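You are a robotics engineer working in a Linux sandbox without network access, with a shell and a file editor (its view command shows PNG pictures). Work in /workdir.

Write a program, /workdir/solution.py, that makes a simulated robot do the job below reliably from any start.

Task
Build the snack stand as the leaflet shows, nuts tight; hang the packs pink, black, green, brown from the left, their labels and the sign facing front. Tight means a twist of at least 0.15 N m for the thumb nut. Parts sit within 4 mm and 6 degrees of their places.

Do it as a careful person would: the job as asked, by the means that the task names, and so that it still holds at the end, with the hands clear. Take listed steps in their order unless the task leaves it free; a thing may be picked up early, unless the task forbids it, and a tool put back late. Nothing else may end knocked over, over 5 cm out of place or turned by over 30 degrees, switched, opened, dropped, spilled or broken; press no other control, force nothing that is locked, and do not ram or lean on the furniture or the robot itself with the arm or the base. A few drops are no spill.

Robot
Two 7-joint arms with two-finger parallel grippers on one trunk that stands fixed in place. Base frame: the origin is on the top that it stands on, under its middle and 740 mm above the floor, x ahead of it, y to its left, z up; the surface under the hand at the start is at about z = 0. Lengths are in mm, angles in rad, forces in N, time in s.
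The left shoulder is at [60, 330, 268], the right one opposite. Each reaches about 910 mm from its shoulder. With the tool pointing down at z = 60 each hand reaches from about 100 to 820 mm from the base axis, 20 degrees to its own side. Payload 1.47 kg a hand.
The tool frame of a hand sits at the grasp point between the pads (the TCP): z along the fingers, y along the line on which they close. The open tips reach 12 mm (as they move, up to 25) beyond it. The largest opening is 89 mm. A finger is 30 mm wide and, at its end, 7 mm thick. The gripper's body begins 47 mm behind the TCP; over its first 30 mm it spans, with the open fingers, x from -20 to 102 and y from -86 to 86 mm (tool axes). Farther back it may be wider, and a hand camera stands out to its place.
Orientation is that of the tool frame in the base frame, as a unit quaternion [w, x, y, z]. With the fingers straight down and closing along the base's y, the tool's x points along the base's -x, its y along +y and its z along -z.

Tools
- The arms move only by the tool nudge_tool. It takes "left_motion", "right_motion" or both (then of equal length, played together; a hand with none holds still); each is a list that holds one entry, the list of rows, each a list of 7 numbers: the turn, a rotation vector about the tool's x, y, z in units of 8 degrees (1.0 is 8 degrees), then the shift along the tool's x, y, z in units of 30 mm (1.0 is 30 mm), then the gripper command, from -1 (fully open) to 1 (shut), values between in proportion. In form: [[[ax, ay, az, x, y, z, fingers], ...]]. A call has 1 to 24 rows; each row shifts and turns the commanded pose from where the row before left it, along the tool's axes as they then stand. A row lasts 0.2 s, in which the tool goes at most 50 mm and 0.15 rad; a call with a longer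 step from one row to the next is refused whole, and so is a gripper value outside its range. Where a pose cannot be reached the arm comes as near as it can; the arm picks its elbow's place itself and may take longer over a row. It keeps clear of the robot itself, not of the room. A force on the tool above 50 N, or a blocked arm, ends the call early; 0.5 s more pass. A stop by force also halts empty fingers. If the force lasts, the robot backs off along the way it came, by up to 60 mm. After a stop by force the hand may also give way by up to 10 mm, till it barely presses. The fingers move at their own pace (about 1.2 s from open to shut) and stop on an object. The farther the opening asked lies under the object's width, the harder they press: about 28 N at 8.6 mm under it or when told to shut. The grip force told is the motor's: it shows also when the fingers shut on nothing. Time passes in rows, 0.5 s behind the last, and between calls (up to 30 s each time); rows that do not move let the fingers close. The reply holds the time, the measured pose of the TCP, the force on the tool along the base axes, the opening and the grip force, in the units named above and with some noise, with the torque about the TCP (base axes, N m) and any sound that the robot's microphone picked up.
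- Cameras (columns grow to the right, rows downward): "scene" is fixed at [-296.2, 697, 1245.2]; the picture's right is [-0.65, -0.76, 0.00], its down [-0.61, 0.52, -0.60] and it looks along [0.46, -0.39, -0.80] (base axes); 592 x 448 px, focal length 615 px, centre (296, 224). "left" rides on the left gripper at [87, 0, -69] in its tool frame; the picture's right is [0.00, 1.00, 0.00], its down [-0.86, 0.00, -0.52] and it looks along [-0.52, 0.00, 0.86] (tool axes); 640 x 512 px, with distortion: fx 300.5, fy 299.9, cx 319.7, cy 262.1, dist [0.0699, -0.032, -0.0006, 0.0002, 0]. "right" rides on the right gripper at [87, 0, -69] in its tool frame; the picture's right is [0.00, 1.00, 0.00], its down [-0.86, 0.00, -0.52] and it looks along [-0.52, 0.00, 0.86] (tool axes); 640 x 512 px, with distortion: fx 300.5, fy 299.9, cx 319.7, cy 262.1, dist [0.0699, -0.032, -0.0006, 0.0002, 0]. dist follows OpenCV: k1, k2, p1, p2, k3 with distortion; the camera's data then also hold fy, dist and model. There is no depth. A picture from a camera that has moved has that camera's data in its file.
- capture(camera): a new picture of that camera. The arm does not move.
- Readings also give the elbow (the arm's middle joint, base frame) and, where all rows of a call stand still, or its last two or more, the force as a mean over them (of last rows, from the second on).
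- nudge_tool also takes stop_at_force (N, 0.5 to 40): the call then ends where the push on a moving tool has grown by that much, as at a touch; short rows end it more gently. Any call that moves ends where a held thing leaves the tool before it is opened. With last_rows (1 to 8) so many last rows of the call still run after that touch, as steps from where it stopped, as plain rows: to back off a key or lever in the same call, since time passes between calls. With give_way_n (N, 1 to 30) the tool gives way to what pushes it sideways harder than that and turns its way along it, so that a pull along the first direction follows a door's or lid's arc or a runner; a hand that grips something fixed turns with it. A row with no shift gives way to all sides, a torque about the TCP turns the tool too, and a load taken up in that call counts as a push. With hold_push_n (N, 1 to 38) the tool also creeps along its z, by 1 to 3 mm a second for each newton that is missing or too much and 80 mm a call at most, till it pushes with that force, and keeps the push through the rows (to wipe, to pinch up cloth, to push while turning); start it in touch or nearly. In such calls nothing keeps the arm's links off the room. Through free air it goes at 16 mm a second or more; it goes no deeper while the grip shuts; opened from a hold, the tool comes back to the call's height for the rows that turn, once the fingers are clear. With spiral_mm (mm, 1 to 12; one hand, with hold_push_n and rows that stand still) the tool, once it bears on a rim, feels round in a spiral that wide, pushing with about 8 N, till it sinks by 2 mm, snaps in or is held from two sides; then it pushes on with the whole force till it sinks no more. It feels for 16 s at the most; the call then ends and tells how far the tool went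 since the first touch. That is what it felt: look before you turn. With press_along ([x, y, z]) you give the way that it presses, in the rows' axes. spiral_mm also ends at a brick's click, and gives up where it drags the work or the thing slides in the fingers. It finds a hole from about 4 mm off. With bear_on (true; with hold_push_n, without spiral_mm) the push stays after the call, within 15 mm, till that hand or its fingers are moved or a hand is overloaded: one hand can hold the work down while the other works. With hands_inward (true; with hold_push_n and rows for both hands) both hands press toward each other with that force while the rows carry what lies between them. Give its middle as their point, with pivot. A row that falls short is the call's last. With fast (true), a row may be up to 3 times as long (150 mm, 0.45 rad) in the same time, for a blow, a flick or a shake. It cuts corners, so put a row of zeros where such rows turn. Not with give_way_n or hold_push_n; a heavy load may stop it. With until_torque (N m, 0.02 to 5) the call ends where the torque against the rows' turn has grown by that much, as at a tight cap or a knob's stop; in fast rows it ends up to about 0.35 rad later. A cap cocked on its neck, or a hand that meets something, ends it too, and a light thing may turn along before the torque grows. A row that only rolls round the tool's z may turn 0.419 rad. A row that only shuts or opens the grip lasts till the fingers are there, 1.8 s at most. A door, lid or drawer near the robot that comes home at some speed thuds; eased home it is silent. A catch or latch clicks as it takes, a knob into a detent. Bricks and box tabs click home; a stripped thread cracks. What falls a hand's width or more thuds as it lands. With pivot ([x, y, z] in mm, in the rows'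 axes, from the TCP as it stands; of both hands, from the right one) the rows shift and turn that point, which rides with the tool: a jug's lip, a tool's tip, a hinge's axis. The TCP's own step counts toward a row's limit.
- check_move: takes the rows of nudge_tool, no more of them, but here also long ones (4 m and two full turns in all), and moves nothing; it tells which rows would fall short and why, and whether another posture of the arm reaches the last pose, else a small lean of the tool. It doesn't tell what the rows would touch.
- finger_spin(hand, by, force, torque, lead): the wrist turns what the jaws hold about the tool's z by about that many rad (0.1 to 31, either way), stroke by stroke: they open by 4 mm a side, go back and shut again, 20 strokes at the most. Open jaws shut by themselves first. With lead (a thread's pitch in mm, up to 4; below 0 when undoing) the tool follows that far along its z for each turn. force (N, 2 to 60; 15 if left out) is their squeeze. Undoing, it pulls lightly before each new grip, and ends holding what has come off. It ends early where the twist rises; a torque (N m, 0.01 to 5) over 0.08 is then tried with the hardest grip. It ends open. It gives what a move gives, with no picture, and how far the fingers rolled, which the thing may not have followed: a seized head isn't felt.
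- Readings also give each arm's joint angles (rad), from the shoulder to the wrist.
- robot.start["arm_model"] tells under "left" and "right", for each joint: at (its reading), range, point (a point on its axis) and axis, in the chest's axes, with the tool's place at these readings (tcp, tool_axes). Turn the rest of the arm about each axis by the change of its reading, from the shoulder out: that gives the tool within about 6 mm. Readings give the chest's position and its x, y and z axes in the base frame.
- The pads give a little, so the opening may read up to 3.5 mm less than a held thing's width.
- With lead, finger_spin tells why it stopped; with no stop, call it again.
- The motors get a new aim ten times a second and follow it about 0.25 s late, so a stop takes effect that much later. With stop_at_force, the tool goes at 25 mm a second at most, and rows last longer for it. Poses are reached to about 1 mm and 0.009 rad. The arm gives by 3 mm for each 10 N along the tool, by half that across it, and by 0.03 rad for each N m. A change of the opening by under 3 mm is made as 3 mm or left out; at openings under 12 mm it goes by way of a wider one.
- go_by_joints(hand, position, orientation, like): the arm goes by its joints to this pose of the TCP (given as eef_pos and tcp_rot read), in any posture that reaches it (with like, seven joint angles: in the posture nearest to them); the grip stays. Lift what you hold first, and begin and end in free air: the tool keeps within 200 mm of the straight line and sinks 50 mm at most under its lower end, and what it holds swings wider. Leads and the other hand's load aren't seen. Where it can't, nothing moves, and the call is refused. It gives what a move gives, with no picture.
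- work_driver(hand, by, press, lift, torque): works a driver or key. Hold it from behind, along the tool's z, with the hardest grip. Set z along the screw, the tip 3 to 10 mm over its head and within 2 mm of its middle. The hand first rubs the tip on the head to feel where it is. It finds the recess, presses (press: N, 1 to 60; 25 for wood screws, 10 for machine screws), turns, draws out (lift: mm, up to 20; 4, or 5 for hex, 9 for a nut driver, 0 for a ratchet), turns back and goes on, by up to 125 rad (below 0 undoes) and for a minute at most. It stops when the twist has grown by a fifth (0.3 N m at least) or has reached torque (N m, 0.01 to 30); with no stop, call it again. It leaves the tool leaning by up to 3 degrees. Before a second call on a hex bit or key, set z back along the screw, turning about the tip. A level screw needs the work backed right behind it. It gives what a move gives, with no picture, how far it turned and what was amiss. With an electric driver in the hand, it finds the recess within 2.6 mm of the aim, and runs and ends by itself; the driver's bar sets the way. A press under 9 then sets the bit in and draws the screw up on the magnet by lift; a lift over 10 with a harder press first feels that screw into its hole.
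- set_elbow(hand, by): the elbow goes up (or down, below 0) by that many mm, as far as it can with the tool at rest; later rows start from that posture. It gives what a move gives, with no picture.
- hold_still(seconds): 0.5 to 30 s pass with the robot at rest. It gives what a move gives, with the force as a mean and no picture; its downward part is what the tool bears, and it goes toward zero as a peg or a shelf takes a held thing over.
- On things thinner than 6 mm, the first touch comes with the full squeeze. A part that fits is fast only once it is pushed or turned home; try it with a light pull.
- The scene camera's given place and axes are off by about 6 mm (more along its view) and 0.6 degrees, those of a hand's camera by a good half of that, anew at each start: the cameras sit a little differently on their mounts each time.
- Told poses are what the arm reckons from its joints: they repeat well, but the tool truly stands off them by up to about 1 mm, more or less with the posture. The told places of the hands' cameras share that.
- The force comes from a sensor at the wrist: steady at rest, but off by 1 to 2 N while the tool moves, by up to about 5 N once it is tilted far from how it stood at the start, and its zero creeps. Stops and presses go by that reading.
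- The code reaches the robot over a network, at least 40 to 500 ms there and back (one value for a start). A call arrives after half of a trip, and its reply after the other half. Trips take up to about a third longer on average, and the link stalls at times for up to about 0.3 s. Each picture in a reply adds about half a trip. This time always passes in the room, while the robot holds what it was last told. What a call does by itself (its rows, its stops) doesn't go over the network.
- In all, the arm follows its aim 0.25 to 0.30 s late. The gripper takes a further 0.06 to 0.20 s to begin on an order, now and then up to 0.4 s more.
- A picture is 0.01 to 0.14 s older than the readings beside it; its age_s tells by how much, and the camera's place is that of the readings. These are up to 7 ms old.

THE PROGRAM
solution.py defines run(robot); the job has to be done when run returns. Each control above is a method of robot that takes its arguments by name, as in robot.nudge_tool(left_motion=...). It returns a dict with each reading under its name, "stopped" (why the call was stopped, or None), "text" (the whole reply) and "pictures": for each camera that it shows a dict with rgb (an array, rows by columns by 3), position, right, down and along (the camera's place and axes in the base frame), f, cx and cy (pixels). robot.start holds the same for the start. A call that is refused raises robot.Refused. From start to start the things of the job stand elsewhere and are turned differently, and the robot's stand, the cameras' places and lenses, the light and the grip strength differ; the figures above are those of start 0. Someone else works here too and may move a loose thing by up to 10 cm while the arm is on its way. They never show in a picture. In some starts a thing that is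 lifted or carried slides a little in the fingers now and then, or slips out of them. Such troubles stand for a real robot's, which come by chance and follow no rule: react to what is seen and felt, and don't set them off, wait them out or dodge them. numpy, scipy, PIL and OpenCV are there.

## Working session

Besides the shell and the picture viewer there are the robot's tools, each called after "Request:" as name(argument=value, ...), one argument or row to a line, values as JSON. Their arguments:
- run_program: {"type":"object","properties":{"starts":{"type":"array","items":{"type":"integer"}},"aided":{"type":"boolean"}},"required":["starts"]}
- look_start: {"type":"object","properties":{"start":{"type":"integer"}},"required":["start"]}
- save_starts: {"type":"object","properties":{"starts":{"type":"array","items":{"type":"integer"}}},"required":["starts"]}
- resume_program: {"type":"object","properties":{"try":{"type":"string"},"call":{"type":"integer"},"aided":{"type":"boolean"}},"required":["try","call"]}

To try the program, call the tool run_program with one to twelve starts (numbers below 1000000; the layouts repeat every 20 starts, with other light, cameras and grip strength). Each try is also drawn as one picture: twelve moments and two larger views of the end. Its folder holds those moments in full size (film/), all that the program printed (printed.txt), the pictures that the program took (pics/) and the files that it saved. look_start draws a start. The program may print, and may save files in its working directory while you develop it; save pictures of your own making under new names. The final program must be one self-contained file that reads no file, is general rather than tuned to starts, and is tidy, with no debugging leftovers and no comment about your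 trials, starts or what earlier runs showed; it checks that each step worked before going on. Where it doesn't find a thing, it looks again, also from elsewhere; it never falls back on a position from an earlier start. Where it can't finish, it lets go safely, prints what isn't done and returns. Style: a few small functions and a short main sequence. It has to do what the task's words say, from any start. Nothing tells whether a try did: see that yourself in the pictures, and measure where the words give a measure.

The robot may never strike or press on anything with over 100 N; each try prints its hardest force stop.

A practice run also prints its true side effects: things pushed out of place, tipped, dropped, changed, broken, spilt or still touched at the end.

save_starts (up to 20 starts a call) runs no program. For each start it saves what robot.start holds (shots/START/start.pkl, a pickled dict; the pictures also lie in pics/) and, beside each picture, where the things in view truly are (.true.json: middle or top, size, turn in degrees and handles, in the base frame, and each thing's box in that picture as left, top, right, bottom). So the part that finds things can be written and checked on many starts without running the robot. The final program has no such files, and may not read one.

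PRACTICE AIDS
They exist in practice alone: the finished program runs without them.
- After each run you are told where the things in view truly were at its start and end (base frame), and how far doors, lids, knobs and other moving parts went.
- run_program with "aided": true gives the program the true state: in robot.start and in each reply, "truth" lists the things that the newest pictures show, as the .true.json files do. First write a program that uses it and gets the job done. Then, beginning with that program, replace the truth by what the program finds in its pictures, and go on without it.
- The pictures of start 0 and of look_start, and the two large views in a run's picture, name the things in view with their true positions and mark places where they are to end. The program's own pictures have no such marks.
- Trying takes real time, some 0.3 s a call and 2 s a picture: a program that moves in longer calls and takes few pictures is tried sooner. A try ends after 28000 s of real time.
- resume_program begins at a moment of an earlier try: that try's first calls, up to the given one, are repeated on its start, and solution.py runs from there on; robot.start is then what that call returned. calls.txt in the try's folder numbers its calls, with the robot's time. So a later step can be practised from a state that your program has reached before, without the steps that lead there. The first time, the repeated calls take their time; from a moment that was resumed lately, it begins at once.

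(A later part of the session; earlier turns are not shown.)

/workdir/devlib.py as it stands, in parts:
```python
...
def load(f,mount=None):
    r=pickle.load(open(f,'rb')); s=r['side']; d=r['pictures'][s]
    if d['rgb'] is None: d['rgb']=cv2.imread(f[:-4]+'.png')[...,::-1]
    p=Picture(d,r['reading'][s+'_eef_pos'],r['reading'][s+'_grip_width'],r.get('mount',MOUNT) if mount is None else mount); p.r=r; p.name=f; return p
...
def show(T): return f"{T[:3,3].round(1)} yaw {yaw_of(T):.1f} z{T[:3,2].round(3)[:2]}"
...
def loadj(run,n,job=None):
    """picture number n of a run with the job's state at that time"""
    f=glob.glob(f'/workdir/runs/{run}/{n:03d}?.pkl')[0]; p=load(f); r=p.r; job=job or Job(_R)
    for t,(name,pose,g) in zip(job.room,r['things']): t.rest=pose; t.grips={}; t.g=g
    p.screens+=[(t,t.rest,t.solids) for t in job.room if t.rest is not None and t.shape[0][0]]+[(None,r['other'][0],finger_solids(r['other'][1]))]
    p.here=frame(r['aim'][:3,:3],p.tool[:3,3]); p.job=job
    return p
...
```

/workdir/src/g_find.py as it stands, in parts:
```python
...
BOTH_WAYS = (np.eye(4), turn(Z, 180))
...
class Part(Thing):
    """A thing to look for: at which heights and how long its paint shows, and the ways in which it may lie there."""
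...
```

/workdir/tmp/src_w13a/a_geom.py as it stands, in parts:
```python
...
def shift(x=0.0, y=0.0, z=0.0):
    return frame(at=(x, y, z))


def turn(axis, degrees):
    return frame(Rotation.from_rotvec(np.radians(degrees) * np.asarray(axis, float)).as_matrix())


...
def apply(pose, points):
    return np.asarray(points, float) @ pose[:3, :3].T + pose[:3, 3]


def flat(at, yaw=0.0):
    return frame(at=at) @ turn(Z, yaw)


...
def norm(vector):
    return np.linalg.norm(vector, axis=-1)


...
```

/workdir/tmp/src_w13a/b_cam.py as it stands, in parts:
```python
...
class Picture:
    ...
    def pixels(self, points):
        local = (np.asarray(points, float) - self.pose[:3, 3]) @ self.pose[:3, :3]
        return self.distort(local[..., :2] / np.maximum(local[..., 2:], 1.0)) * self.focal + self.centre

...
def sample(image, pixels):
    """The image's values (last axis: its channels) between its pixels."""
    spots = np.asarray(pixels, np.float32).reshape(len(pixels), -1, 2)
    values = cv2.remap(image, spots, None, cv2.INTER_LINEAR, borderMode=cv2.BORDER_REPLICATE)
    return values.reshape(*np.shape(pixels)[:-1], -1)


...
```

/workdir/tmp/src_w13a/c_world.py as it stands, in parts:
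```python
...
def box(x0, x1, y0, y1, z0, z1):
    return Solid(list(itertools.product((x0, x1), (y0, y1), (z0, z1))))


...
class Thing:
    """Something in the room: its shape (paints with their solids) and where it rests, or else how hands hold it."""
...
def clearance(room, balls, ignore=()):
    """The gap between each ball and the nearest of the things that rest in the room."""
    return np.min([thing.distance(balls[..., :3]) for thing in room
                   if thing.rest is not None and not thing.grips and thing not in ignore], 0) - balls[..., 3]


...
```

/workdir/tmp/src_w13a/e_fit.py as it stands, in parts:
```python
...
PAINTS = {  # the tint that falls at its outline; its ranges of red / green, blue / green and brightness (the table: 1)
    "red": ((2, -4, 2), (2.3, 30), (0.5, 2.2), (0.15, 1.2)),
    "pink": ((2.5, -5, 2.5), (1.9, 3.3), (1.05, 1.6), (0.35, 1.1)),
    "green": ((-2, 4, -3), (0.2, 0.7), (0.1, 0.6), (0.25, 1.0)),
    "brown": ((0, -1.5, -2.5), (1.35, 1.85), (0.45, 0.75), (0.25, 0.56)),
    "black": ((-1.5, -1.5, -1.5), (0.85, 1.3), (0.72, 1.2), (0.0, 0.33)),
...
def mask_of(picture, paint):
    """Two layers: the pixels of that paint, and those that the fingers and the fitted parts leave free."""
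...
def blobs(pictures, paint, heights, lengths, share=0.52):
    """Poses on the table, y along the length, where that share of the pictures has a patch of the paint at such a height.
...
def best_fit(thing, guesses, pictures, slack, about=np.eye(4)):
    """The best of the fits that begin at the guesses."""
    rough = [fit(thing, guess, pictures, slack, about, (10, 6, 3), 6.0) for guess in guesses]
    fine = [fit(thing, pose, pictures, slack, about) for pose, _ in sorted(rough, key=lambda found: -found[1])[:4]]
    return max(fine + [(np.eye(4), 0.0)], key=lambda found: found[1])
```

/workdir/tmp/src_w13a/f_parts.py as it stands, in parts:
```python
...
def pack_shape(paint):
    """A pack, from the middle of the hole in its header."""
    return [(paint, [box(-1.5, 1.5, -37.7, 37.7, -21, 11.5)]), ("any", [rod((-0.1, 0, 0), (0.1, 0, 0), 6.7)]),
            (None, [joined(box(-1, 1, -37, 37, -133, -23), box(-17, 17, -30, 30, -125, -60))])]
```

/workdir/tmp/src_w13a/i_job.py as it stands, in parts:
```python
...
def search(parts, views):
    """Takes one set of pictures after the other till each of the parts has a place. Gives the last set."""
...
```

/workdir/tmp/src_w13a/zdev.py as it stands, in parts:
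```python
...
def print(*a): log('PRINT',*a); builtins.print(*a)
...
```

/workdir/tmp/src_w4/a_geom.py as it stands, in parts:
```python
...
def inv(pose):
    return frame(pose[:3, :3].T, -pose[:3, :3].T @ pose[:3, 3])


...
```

View /workdir/tmp/a.png

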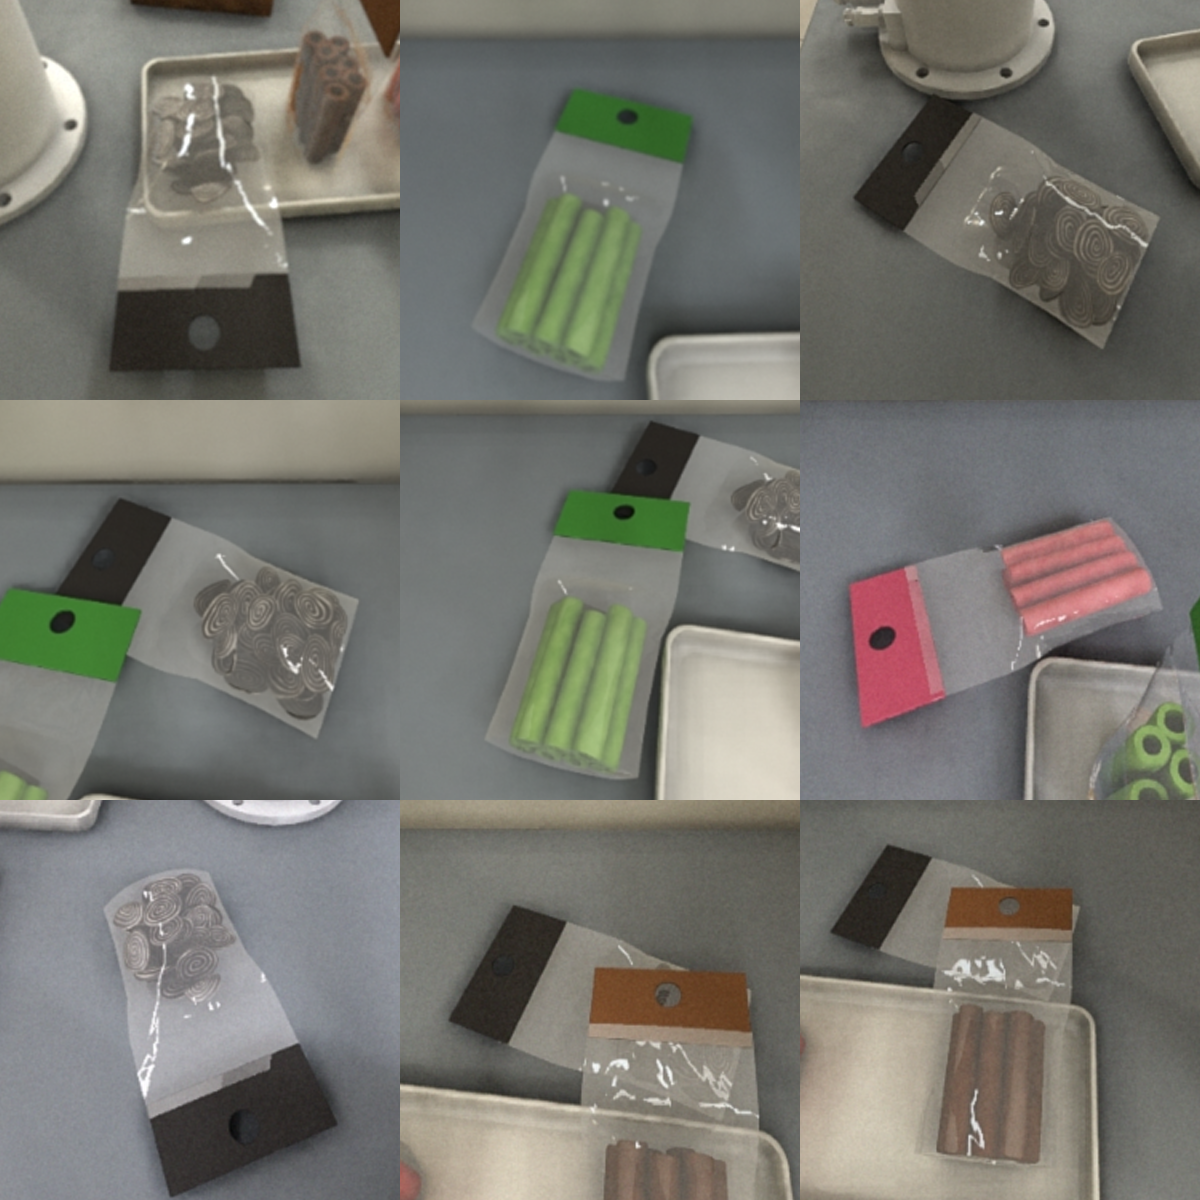

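```bash
cd /workdir && grep -E "picture|PRINT|-- step" runs/041_start260/log.txt | awk '/step 14/{f=1} f' | head -40 | cut -c1-100 | tr '\n' ';'; echo; grep -E "picture|PRINT|-- step" runs/041_start265/log.txt | awk '/step 14/{f=1} f' | head -40 | cut -c1-100| tr '\n' ';'; cat > tmp/v2.py <<'E'
from devlib import *
FALL=pickle.load(open('/workdir/tmp/fall.pkl','rb'))
PA={'spiral':'black','green':'green','pink':'pink','chocolate':'brown'}
out=[]
for run,t,wide,close in FALL:
    paint=PA[t['name'].split()[0]]
    P=[loadj(run,n) for n in wide[-3:]+close]
    for p in P: p.screens=p.screens[:1]
    th=Part(paint,pack_shape(paint))
    G=[flat(t['centre'],t['yaw']+90+d)@turn(Y,s*t['tilt'])@shift(z=60) for d in (0,90) for s in (1,-1)]
    pose,sc=best_fit(th,G,P,(5,5,5,5,5,5))
    print(run,paint,show(pose),round(sc,2),t['tilt'],t['yaw'],'centre',apply(pose,(0,0,-60)),t['centre'])
    out.append((run,paint,pose,wide,close))
    pts=apply(pose,[(0,y,z) for y in(-30,-20,20,30) for z in(-10,-4,3)])
    for p in P:
        px=p.pixels(pts); v=sample(cv2.GaussianBlur(p.even,(0,0),.8)+.01,px); fr=sample(mask_of(p,paint),px)
        if fr[:,1].mean()>.8: print('    ',np.median(np.c_[v[:,0]/v[:,1],v[:,2]/v[:,1],v.mean(1)],0),round(fr[:,0].mean(),2),end='')
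    print()
pickle.dump(out,open('/workdir/tmp/fall2.pkl','wb'))
E
./py tmp/v2.py
```

```text
-- step 14 set_pack;  #522 picture 522r;PRINT brown pack: it slipped from the right hand;  #532 picture 532l;  #534 picture 534l;  #536 picture 536l;  #544 picture 544r;  #546 picture 546r;  #548 picture 548r;  #551 picture 551r;  #553 picture 553r;  #557 picture 557r;PRINT brown pack: it slipped from the right hand;  #567 picture 567l;  #569 picture 569l;  #571 picture 571l;  #579 picture 579r;  #581 picture 581r;  #583 picture 583r;  #591 picture 591r;  #593 picture 593r;  #595 picture 595r;  #599 picture 599r;PRINT brown pack: the brown pack is not where it was;  #604 picture 604l;  #606 picture 606l;  #608 picture 608l;  #617 picture 617r;  #619 picture 619r;  #621 picture 621r;  #629 picture 629r;  #631 picture 631r;  #633 picture 633r;  #637 picture 637r;PRINT brown pack: the brown pack is not where it was;  #642 picture 642l;  #644 picture 644l;  #646 picture 646l;  #652 picture 652r;  #654 picture 654r;
-- step 14 set_pack;  #492 picture 492r;PRINT brown pack: it slipped from the right hand;  #502 picture 502l;  #504 picture 504l;  #506 picture 506l;  #514 picture 514r;  #516 picture 516r;  #518 picture 518r;  #526 picture 526r;  #528 picture 528r;  #530 picture 530r;  #534 picture 534r;PRINT brown pack: the brown pack is not where it was;  #539 picture 539l;  #541 picture 541l;  #543 picture 543l;  #551 picture 551r;  #553 picture 553r;  #555 picture 555r;  #563 picture 563r;  #565 picture 565r;  #567 picture 567r;  #571 picture 571r;PRINT brown pack: the brown pack is not where it was;  #576 picture 576l;  #578 picture 578l;  #580 picture 580l;  #589 picture 589r;  #591 picture 591r;  #593 picture 593r;  #601 picture 601r;  #603 picture 603r;  #605 picture 605r;  #609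 picture 609r;PRINT brown pack: the brown pack is not where it was;  #614 picture 614l;  #616 picture 616l;  #618 picture 618l;  #624 picture 624r;042_start100 black [ 194.1 -448.6   27.9] yaw 96.5 z[-0.   -0.97] 0.58 86 0.0 centre [ 194.28 -390.61   12.69] [194.0, -387.0, 25.0]
     [1.09 0.91 0.32] 0.64     [1.11 0.94 0.28] 1.0     [1.08 0.92 0.33] 0.34     [1.09 0.97 0.34] 0.5     [1.08 0.95 0.31] 0.93
042_start102 green [ 459.8 -665.5    7.5] yaw -71.1 z[-0.31 -0.95] 0.72 97 -17.0 centre [ 478.16 -608.42    9.93] [476.0, -610.0, 13.0]
     [0.53 0.42 0.58] 1.0     [0.51 0.42 0.56] 1.0     [0.52 0.43 0.55] 1.0     [0.52 0.43 0.54] 1.0
042_start103 black [  32.9 -437.8    8.2] yaw -97.6 z[-0.84  0.54] 0.68 93 -122.0 centre [  83.28 -470.      3.36] [83.0, -470.0, 14.0]
     [1.13 0.91 0.25] 1.0     [1.06 0.94 0.34] 0.34     [1.04 0.97 0.32] 0.82
042_start106 black [ 428.2 -526.4    9.4] yaw -150.6 z[ 0.88 -0.47] 0.52 93 -116.0 centre [ 375.54 -498.36   15.57] [373.0, -500.0, 14.0]
     [0.99 0.86 0.33] 0.56     [1.04 0.87 0.32] 0.57     [1.04 0.94 0.32] 0.67
042_start106 green [ 442.1 -492.    10. ] yaw -16.3 z[-0.24 -0.97] 0.7 94 -13.0 centre [ 456.51 -433.74   10.41] [456.0, -433.0, 15.0]
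     [0.52 0.4  0.61] 1.0     [0.52 0.42 0.6 ] 1.0     [0.52 0.4  0.58] 1.0     [0.51 0.41 0.59] 1.0     [0.51 0.42 0.55] 1.0     [0.53 0.42 0.55] 1.0
042_start112 pink [ 521.1 -401.6   14.7] yaw 93.4 z[0.95 0.32] 0.67 91 -72.0 centre [ 464.21 -420.49   11.16] [465.0, -420.0, 15.0]
     [2.39 1.22 0.98] 1.0     [2.39 1.23 0.94] 1.0     [2.4  1.23 0.92] 1.0     [2.41 1.25 0.97] 1.0     [2.37 1.2  1.  ] 1.0     [2.38 1.29 0.95] 1.0
042_start112 black [ 98.1 -70.6   9.9] yaw 73.4 z[-0.34  0.93] 0.54 93 -161.0 centre [ 118.6  -126.28   18.74] [117.0, -128.0, 14.0]
     [1.07 0.95 0.35] 0.38     [1.09 0.96 0.34] 0.41     [1.09 0.95 0.37] 0.01     [1.09 0.94 0.35] 0.42
042_start117 black [ 328.1 -516.3    9.6] yaw -97.2 z[ 0.93 -0.36] 0.66 92 -112.0 centre [ 272.   -494.97    8.25] [273.0, -493.0, 14.0]
     [1.09 0.93 0.31] 0.94     [1.09 0.92 0.33] 0.42     [1.05 0.97 0.34] 0.17     [1.08 0.97 0.35] 0.0     [1.06 0.99 0.34] 0.08
042_start117 brown [ 239.4 -488.6   31.9] yaw 53.6 z[-0.08 -0.97] 0.69 84 -6.0 centre [ 244.38 -430.11   19.62] [245.0, -428.0, 28.0]
     [1.59 0.6  0.57] 0.49     [1.57 0.61 0.64] 0.0     [1.52 0.64 0.56] 0.5     [1.54 0.63 0.6 ] 0.46     [1.55 0.64 0.59] 0.08
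```

```bash
cd /workdir && cp -r src tmp/src_w14a && cat > tmp/v3.py <<'E'
from devlib import *
FALL=pickle.load(open('/workdir/tmp/fall2.pkl','rb'))
FALL+=[('041_start260','brown',None,[567,569,571,579,581,583],[]),('041_start265','brown',None,[502,504,506,514,516,518],[])]
PAINTS.update({"lit " + paint: (*PAINTS[paint][:3], np.multiply(PAINTS[paint][3], 1.35)) for paint in ("pink","black","green","brown")})
BELLY=shift(z=-100)
LIES=[way@shift(-95,0,17)@turn(Y,90-rise)@inv(BELLY) for way in BOTH_WAYS for rise in(-4,8)]
FLAT=(2,8,8,8,5,2)
def twin(paint):
    return Thing(paint+' pack',pack_shape(paint)[:2]+[("light",[box(-.5,.5,-35,35,-131,-21.2)])])
for run,paint,true,wide,close in FALL:
    P=[loadj(run,n) for n in wide]; job=P[-1].job
    for p in P: p.screens=[s for s in p.screens if not(s[0] and s[0].name==paint+' pack')]
    for col in ("pink","black","green","brown"):
        th=Part(col+' pack',pack_shape(col)); t0=time.time()
        S=blobs(P[-3:],'lit '+col,[10,28],(55,100))
        S=[s for s in S if clearance([job.base,job.board,job.sign],np.r_[s[:2,3],10,0][None])[0]>15]
        R=[]
        for s in S:
            a=[best_fit(th,[s@w for w in LIES[k:k+2]],P[-3:],FLAT,BELLY) for k in(0,2)]
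            b=[best_fit(twin(col),[s@w for w in LIES[k:k+2]],P[-3:],FLAT,BELLY) for k in(0,2)]
            k=int(a[1][1]>a[0][1]); j=int(b[1][1]>b[0][1])
            if a[k][1]>.3: R.append(f"{a[k][0][:3,3].round(0)} z{a[k][0][:3,2].round(2)} {a[k][1]:.2f}/{a[1-k][1]:.2f} tw {b[k][1]:.2f}/{b[1-k][1]:.2f}")
        if R or col==paint: print(run,col,'TRUE' if col==paint else '',show(true) if true is not None and col==paint else '',len(S),*R,sep=' | ')
E
./py tmp/v3.py; cat tmp/dry_reg.txt
```

```text
042_start100 | black | TRUE | [ 194.1 -448.6   27.9] yaw 96.5 z[-0.   -0.97] | 1 | [ 193. -450.   24.] z[-0.01 -1.    0.06] 0.73/0.72 tw 0.41/0.39
042_start102 | green | TRUE | [ 459.8 -665.5    7.5] yaw -71.1 z[-0.31 -0.95] | 1 | [ 456. -648.   22.] z[0.31 0.95 0.06] 0.75/0.73 tw 0.40/0.50
042_start103 | black | TRUE | [  32.9 -437.8    8.2] yaw -97.6 z[-0.84  0.54] | 2 | [257. 353.  27.] z[ 0.21 -0.97  0.1 ] 0.34/0.23 tw 0.34/0.25
042_start103 | brown |  |  | 2 | [553. 377.  34.] z[-0.96  0.22  0.17] 0.37/0.00 tw 0.37/0.26
042_start106 | black | TRUE | [ 428.2 -526.4    9.4] yaw -150.6 z[ 0.88 -0.47] | 1 | [ 417. -524.   10.] z[-0.92  0.39 -0.07] 0.55/0.48 tw 0.30/0.52
042_start106 | green |  |  | 1 | [ 443. -496.    5.] z[-0.21 -0.97 -0.11] 0.81/0.70 tw 0.53/0.39
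042_start106 | brown |  |  | 1 | [ 252. -371.   24.] z[-0.98  0.19  0.06] 0.30/0.28 tw 0.34/0.32
042_start106 | black |  |  | 1 | [ 417. -524.   10.] z[-0.92  0.39 -0.07] 0.55/0.48 tw 0.30/0.52
042_start106 | green | TRUE | [ 442.1 -492.    10. ] yaw -16.3 z[-0.24 -0.97] | 1 | [ 443. -496.    5.] z[-0.21 -0.97 -0.11] 0.81/0.70 tw 0.53/0.39
042_start106 | brown |  |  | 1 | [ 252. -371.   24.] z[-0.98  0.19  0.06] 0.30/0.28 tw 0.34/0.32
042_start112 | pink | TRUE | [ 521.1 -401.6   14.7] yaw 93.4 z[0.95 0.32] | 1 | [ 525. -402.   12.] z[ 0.95  0.3  -0.04] 0.75/0.66 tw 0.53/0.39
042_start112 | black |  |  | 1 | [100. -74.  12.] z[-0.3   0.95 -0.05] 0.59/0.55 tw 0.43/0.47
042_start112 | green |  |  | 1 | [ 440. -366.   10.] z[ 0.99 -0.11 -0.07] 0.38/0.20 tw 0.29/0.14
042_start112 | pink |  |  | 1 | [ 525. -402.   12.] z[ 0.95  0.3  -0.04] 0.75/0.66 tw 0.53/0.39
042_start112 | black | TRUE | [ 98.1 -70.6   9.9] yaw 73.4 z[-0.34  0.93] | 1 | [100. -74.  12.] z[-0.3   0.95 -0.05] 0.59/0.55 tw 0.43/0.47
042_start112 | green |  |  | 1 | [ 440. -366.   10.] z[ 0.99 -0.11 -0.07] 0.38/0.20 tw 0.29/0.14
042_start117 | black | TRUE | [ 328.1 -516.3    9.6] yaw -97.2 z[ 0.93 -0.36] | 1 | [ 319. -512.   13.] z[-0.93  0.36 -0.04] 0.70/0.70 tw 0.36/0.49
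042_start117 | brown |  |  | 1 | [ 241. -479.   40.] z[0.06 0.97 0.22] 0.76/0.71 tw 0.40/0.33
042_start117 | black |  |  | 1 | [ 319. -512.   13.] z[-0.93  0.36 -0.04] 0.70/0.70 tw 0.36/0.49
042_start117 | brown | TRUE | [ 239.4 -488.6   31.9] yaw 53.6 z[-0.08 -0.97] | 1 | [ 241. -479.   40.] z[0.06 0.97 0.22] 0.76/0.71 tw 0.40/0.33
041_start260 | brown | TRUE |  | 1 | [ 295. -245.   26.] z[-0.48  0.87  0.09] 0.60/0.54 tw 0.38/0.29
041_start265 | brown | TRUE |  | 2 | [ 138. -219.   21.] z[-0.37  0.93  0.03] 0.68/0.60 tw 0.47/0.33
0 3:L-0 1wall slack0.09 4:L8 1rail slack0.05 7:L-0 3part slack0.07 8:L6 2part 9:L9 2part slack0.09 10:s0s0L-0 2part 21s
1 3:L8 -1rail slack0.04 4:L-0 2part slack0.08 7:L0 2part slack0.04 8:L-0 2part slack0.04 9:s0s0L-0 1part slack0.08 10:L0 3rail 11s
2 3:L-0 2part 4:L-4 2part slack0.06 7:L0 0part 8:L0 3part 9:L-0 3part 10:L0 1leaf 26s
3 3:L4 1rail slack0.05 4:L-0 2part slack0.04 7:L42 2wall 8:L-0 3part 9:L-0 2part 10:L-0 2part 11s
4 3:L10 2part slack0.08 4:L-0 2part slack0.06 7:L-0 2part 8:s0L-0 2part 9:L13 4rail slack0.06 10:L-0 3part 11s
5 3:L-0 1part slack0.04 4:L8 1part slack0.07 7:s0L45 2part slack0.04 8:L0 3part slack0.05 9:s0L-0 2part 10:s0L0 2part 14s
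6 3:L4 1part slack0.08 4:L8 1part slack0.04 7:L-0 2part slack0.04 8:L-0 2part slack0.05 9:L-0 3part 10:L-0 2part 9s
7 3:L24 3part slack0.05 4:L-24 1rail slack0.05 7:L0 3part slack0.04 8:L0 2rail slack0.07 9:L-0 3part 10:L0 2leaf 10s
8 3:L-8 2part slack0.06 4:L4 2part slack0.04 7:L-0 3part 8:L0 2part 9:L0 4rail 10:L-0 2part 22s
9 3:L-15 -2part slack0.04 4:L4 1part slack0.07 7:L-15 2rail slack0.06 8:L0 2part slack0.04 9:L-0 2part 10:s7L40 2part 16s
10 3:L-0 1part slack0.09 4:L8 1part slack0.04 v[1] 7:L0 2part slack0.04 8:L0 2part slack0.05 9:L-0 2part 10:L-0 2part 9s
11 3:L8 -1rail slack0.06 7:L-15 2rail slack0.05 8:L0 3part 9:L-0 2part 10:s0L-0 2wall slack0.09 9s
12 3:L4 1rail slack0.08 4:L4 2part slack0.06 7:L-0 3part 8:L0 3part 9:L-0 3part 10:L-0 3part 11s
13 3:L8 0rail slack0.08 4:L8 1part slack0.05 7:L0 3part slack0.04 8:L-0 3part 9:L0 2part 10:s0s0L0 2part 12s
14 3:L8 1part slack0.06 4:L-8 2part slack0.07 7:L1 1rail slack0.04 8:L0 4rail 9:L42 2wall 10:L-0 3part 18s
15 3:L4 1part slack0.07 4:L4 2part slack0.04 7:L0 2part slack0.04 8:L0 4part 9:s0s0L-0 2part 10:L0 3rail slack0.09 14s
16 3:L-0 2part slack0.07 4:L-4 2part slack0.05 7:L0 3rail slack0.09 8:L0 2part 9:L-0 2part 10:L-0 2part 21s
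17 3:L-0 1part slack0.06 4:L4 2part slack0.05 7:L-1 2rail 8:L0 2part 9:L-0 2part 10:L0 1leaf 16s
18 3:L0 2part 4:L4 2part slack0.04 7:L-30 1rail 8:L0 2part 9:L-0 2part 10:L-0 2part 10s
19 3:L12 2part slack0.07 4:L4 2part slack0.05 7:L0 3rail slack0.05 8:L0 3part 9:L5 1rail 10:L-0 3part 13s
```

```bash
cd /workdir && cat > tmp/v4.py <<'E'
from devlib import *
FALL=pickle.load(open('/workdir/tmp/fall2.pkl','rb'))
BELLY=shift(z=-100)
LIES=[way@shift(-95,0,17)@turn(Y,90-rise)@inv(BELLY) for way in BOTH_WAYS for rise in(-4,8)]
FLAT=(2,8,8,8,5,2)
for run,paint,true,wide,close in FALL:
    P=[loadj(run,n) for n in close]; job=P[-1].job
    for p in P: p.screens=[s for s in p.screens if not(s[0] and s[0].name==paint+' pack')]
    s=pickle.load(open(f'/workdir/runs/{run}/state_toppled.pkl','rb'))
    org=[e['origin'] for t,e in zip(job.room,s['extra']) if t.name==paint+' pack'][0]
    th=Part(paint+' pack',pack_shape(paint))
    c=apply(true,(0,0,-5)); S=flat((c[0]+3,c[1]-3,0),np.degrees(np.arctan2(true[1,2],true[0,2]))+4)
    a=[best_fit(th,[S@w for w in LIES[k:k+2]],P,FLAT,BELLY) for k in(0,2)]
    print(run,paint,len(P),[round(x[1],2) for x in a],a[0][0][:3,3],a[0][0][:3,2],a[0][0][:3,1],'centre',apply(a[0][0],(0,0,-60)),'dist',[round(norm(apply(x[0],(0,0,-100))[:2]-org[:2,3])) for x in a])
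E
./py tmp/v4.py; grep -E "pack (spot|check)|PRINT" runs/041_start26[05]/log.txt | cut -c1-150 | awk '/slipped/{f=1} f' | grep -E "brown" | head -40
```

```text
042_start100 black 2 [np.float64(0.51), np.float64(0.49)] [ 194.45 -449.28   28.87] [ 0.02 -0.99  0.16] [1.   0.02 0.  ] centre [ 193.   -390.02   19.56] dist [19, 203]
042_start102 green 3 [np.float64(0.72), np.float64(0.58)] [ 459.83 -665.36    7.74] [-0.3  -0.95 -0.05] [ 0.95 -0.3  -0.03] centre [ 478.09 -608.3    10.96] dist [108, 258]
042_start103 black 2 [np.float64(0.63), np.float64(0.54)] [  32.2  -436.85    9.38] [-0.85  0.53 -0.06] [-0.52 -0.85 -0.13] centre [  83.12 -468.38   12.97] dist [138, 267]
042_start106 black 1 [np.float64(0.58), np.float64(0.55)] [ 424.48 -520.55   20.  ] [ 0.92 -0.4   0.02] [ 0.4   0.92 -0.02] centre [ 369.46 -496.67   18.67] dist [194, 372]
042_start106 green 3 [np.float64(0.66), np.float64(0.59)] [ 442.04 -492.04   10.07] [-0.24 -0.97 -0.04] [ 0.96 -0.23 -0.14] centre [ 456.35 -433.82   12.48] dist [84, 222]
042_start112 pink 3 [np.float64(0.73), np.float64(0.66)] [ 520.85 -401.58   15.14] [0.95 0.32 0.02] [-0.32  0.92  0.21] centre [ 463.97 -420.66   13.82] dist [129, 259]
042_start112 black 3 [np.float64(0.47), np.float64(0.49)] [ 97.84 -70.89   9.57] [-0.34  0.94 -0.08] [-0.94 -0.33  0.1 ] centre [ 118.03 -127.21   14.1 ] dist [181, 368]
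042_start117 black 3 [np.float64(0.65), np.float64(0.61)] [ 328.47 -516.51    9.31] [ 0.93 -0.37 -0.03] [ 0.37  0.92 -0.1 ] centre [ 272.82 -494.13   10.87] dist [99, 241]
042_start117 brown 3 [np.float64(0.67), np.float64(0.61)] [ 239.56 -488.78   31.99] [-0.09 -0.98  0.16] [ 0.99 -0.11 -0.11] centre [ 244.78 -429.8    22.25] dist [56, 206]
runs/041_start260/log.txt:PRINT brown pack: it slipped from the right hand
runs/041_start260/log.txt:    * brown pack spot 14 [ 265.3 -326.3  134.8] y5.4 z[0.01  0.007] 0.85
runs/041_start260/log.txt:    * brown pack check [ 263.9 -326.8  134.8] y4.9 z[-0.003  0.004] 0.71 [-1.429 -0.272 -0.027 -0.055 -0.69  -0.48 ]
runs/041_start260/log.txt:PRINT brown pack: it slipped from the right hand
runs/041_start260/log.txt:    * brown pack spot 0 [0. 0. 0.] y0.0 z[0. 0.] 0.0
runs/041_start260/log.txt:    * brown pack spot 7 [ 275.8 -221.1  136.5] y-8.6 z[ 0.027 -0.004] 0.24
runs/041_start260/log.txt:    * brown pack check [ 264.8 -326.8  195.2] y-0.2 z[-0.004  0.005] 0.14 [ 0.913 -0.123 -0.005 -0.02  -0.055 -5.074]
runs/041_start260/log.txt:PRINT brown pack: the brown pack is not where it was
runs/041_start260/log.txt:    * brown pack spot 0 [0. 0. 0.] y0.0 z[0. 0.] 0.0
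runs/041_start260/log.txt:    * brown pack spot 0 [0. 0. 0.] y0.0 z[0. 0.] 0.0
runs/041_start260/log.txt:    * brown pack check [ 264.  -326.7  195.2] y-1.7 z[-0.006  0.005] 0.12 [ 0.075  0.042  0.006 -0.035 -0.195 -6.611]
runs/041_start260/log.txt:PRINT brown pack: the brown pack is not where it was
runs/041_start260/log.txt:    * brown pack spot 0 [0. 0. 0.] y0.0 z[0. 0.] 0.0
runs/041_start260/log.txt:    * brown pack spot 0 [0. 0. 0.] y0.0 z[0. 0.] 0.0
runs/041_start260/log.txt:    * brown pack check [ 264.1 -326.7  195.2] y-1.0 z[-0.002  0.005] 0.11 [ 0.18   0.019  0.004 -0.014  0.042 -5.896]
runs/041_start260/log.txt:PRINT brown pack: the brown pack is not where it was
runs/041_start260/log.txt:    * brown pack spot 0 [0. 0. 0.] y0.0 z[0. 0.] 0.0
runs/041_start260/log.txt:    * brown pack spot 0 [0. 0. 0.] y0.0 z[0. 0.] 0.0
runs/041_start260/log.txt:    * brown pack check [ 263.8 -326.7  195.2] y0.2 z[-0.004  0.005] 0.11 [-0.13   0.039  0.004 -0.017 -0.049 -4.658]
runs/041_start260/log.txt:PRINT brown pack: the brown pack is not where it was
runs/041_start260/log.txt:PRINT Stopped: the brown pack could not be fitted. Not done: set_pack (brown pack), set_sign (sign)
runs/041_start265/log.txt:    * brown pack spot 21 [ 273.8 -343.4  136.4] y4.4 z[0.032 0.007] 0.79
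runs/041_start265/log.txt:    * brown pack check [ 273.6 -343.5  136.4] y4.9 z[0.026 0.007] 0.84 [-0.32  -0.062 -0.012 -0.09  -0.838  0.458]
runs/041_start265/log.txt:PRINT brown pack: it slipped from the right hand
runs/041_start265/log.txt:    * brown pack spot 0 [0. 0. 0.] y0.0 z[0. 0.] 0.0
runs/041_start265/log.txt:    * brown pack spot 0 [0. 0. 0.] y0.0 z[0. 0.] 0.0
runs/041_start265/log.txt:    * brown pack check [ 272.6 -343.5  190. ] y6.2 z[0.025 0.008] 0.02 [-0.966  0.064 -0.025 -0.038 -0.037  1.352]
runs/041_start265/log.txt:PRINT brown pack: the brown pack is not where it was
runs/041_start265/log.txt:    * brown pack spot 0 [0. 0. 0.] y0.0 z[0. 0.] 0.0
runs/041_start265/log.txt:    * brown pack spot 7 [ 274.2 -134.3  136.2] y76.7 z[-0. -0.] 0.1
runs/041_start265/log.txt:    * brown pack check [ 271.7 -343.5  190. ] y6.1 z[0.025 0.008] 0.02 [-1.888  0.13  -0.049 -0.036 -0.065  1.183]
runs/041_start265/log.txt:PRINT brown pack: the brown pack is not where it was
runs/041_start265/log.txt:    * brown pack spot 0 [0. 0. 0.] y0.0 z[0. 0.] 0.0
runs/041_start265/log.txt:    * brown pack spot 0 [0. 0. 0.] y0.0 z[0. 0.] 0.0
runs/041_start265/log.txt:    * brown pack check [ 272.  -343.5  190. ] y5.3 z[0.025 0.007] 0.03 [-1.511  0.102 -0.04  -0.014 -0.049  0.395]
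runs/041_start265/log.txt:PRINT brown pack: the brown pack is not where it was
runs/041_start265/log.txt:    * brown pack spot 0 [0. 0. 0.] y0.0 z[0. 0.] 0.0
runs/041_start265/log.txt:    * brown pack spot 7 [221.4 -94.  136.5] y1.3 z[-0. -0.] 0.35
runs/041_start265/log.txt:    * brown pack check [ 271.7 -343.5  190. ] y6.2 z[0.025 0.008] 0.02 [-1.83   0.118 -0.048 -0.038 -0.063  1.295]
runs/041_start265/log.txt:PRINT brown pack: the brown pack is not where it was
```

```bash
cd /workdir && cat > tmp/v5.py <<'E'
import glob,re
for f in sorted(glob.glob('/workdir/runs/0[34]*/log.txt')):
    L=open(f).read().split('\n')
    for k,l in enumerate(L):
        if l.startswith('PRINT') and 'slipped' in l:
            name=l[6:].split(':')[0]
            prev=[x for x in L[max(0,k-3):k] if x.startswith('  #')]
            z=re.search(r'p\[([^\]]*)\]',prev[-1]).group(1) if prev and 'p[' in prev[-1] else ''
            nxt=[x for x in L[k+1:k+200] if name+' spot' in x or 'pack' not in name and x.startswith('PRINT')][:1]
            print(f[14:26],name,'|',z,'|',nxt[0][6:90] if nxt else '')
E
python tmp/v5.py
```

```text
033_start161 rail |  365.9 -149.3  191.5 | rail spot 2 [354.7 -61.3  14. ] y-177.9 z[-0. -0.] 0.62
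033_start162 pink pack |  350.1 -522.   211.5 | pink pack spot 7 [ 349.7 -505.6  135.6] y5.1 z[0.002 0.004] 0.82
033_start166 post | 418.8 272.5 231.6 | 
033_start167 green pack |  393.5 -380.5  203.5 | green pack spot 7 [ 396.9 -367.   135.1] y-3.2 z[-0.004  0.007] 0.86
033_start169 hook | 329.4 304.1 286.4 | hook: there is no room to grasp a hook
033_start171 hook | 395.9 390.3 115.6 | 
034_start181 black pack |  180.1 -400.1  200.3 | black pack spot 7 [ 186.  -380.   136.1] y-11.2 z[-0.027  0.007] 0.85
034_start184 thumb nut |  382.1 -112.1  379.6 | thumb nut: the thumb nut was missed
034_start184 green pack |  438.3 -411.9  195.6 | green pack spot 7 [ 437.1 -390.1  135.2] y1.4 z[-0.005 -0.001] 0.85
034_start185 post | 411.2 293.4 216.7 | 
036_start209 post | 434.1 274.1 215.5 | 
036_start214 green pack |  361.4 -458.3  204.4 | green pack spot 7 [ 371.6 -425.2  136.8] y-16.0 z[-0.024  0.006] 0.86
037_start203 pink pack |  347.  -395.1  204.5 | pink pack spot 7 [ 344.8 -376.3  138.9] y12.2 z[0.021 0.002] 0.8
037_start225 black pack |  214.3 -377.9  205.4 | black pack spot 7 [ 215.5 -354.8  134.5] y0.6 z[-0.015  0.005] 0.86
037_start234 hook | 347.5 243.6 114.5 | 
038_start224 green pack |  438.6 -410.5  199.1 | green pack spot 7 [ 438.  -395.7  136.3] y2.9 z[-0.049 -0.001] 0.85
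038_start227 hook | 300.4  18.  421.7 | pink pack: it slipped from the right hand
038_start227 pink pack |  331.4 -375.7  206.  | pink pack spot 7 [ 334.3 -357.2  134.9] y-3.2 z[-0.006 -0.003] 0.82
038_start233 thumb nut | 216.2 320.8 192.4 | 
038_start245 thumb nut | 365.9 310.5 373.3 | thumb nut: the thumb nut doesn't sit as it should
041_start260 brown pack |  263.  -305.2  194.4 | brown pack spot 14 [ 265.3 -326.3  134.8] y5.4 z[0.01  0.007] 0.85
041_start260 brown pack |  261.3 -301.7  212.6 | brown pack spot 0 [0. 0. 0.] y0.0 z[0. 0.] 0.0
041_start265 brown pack |  271.5 -318.2  207.4 | brown pack spot 0 [0. 0. 0.] y0.0 z[0. 0.] 0.0
041_start278 hook | 299.1 110.9 278.5 | hook: stopped (left hand): the held thing left the tool; the commanded pose is now t
```

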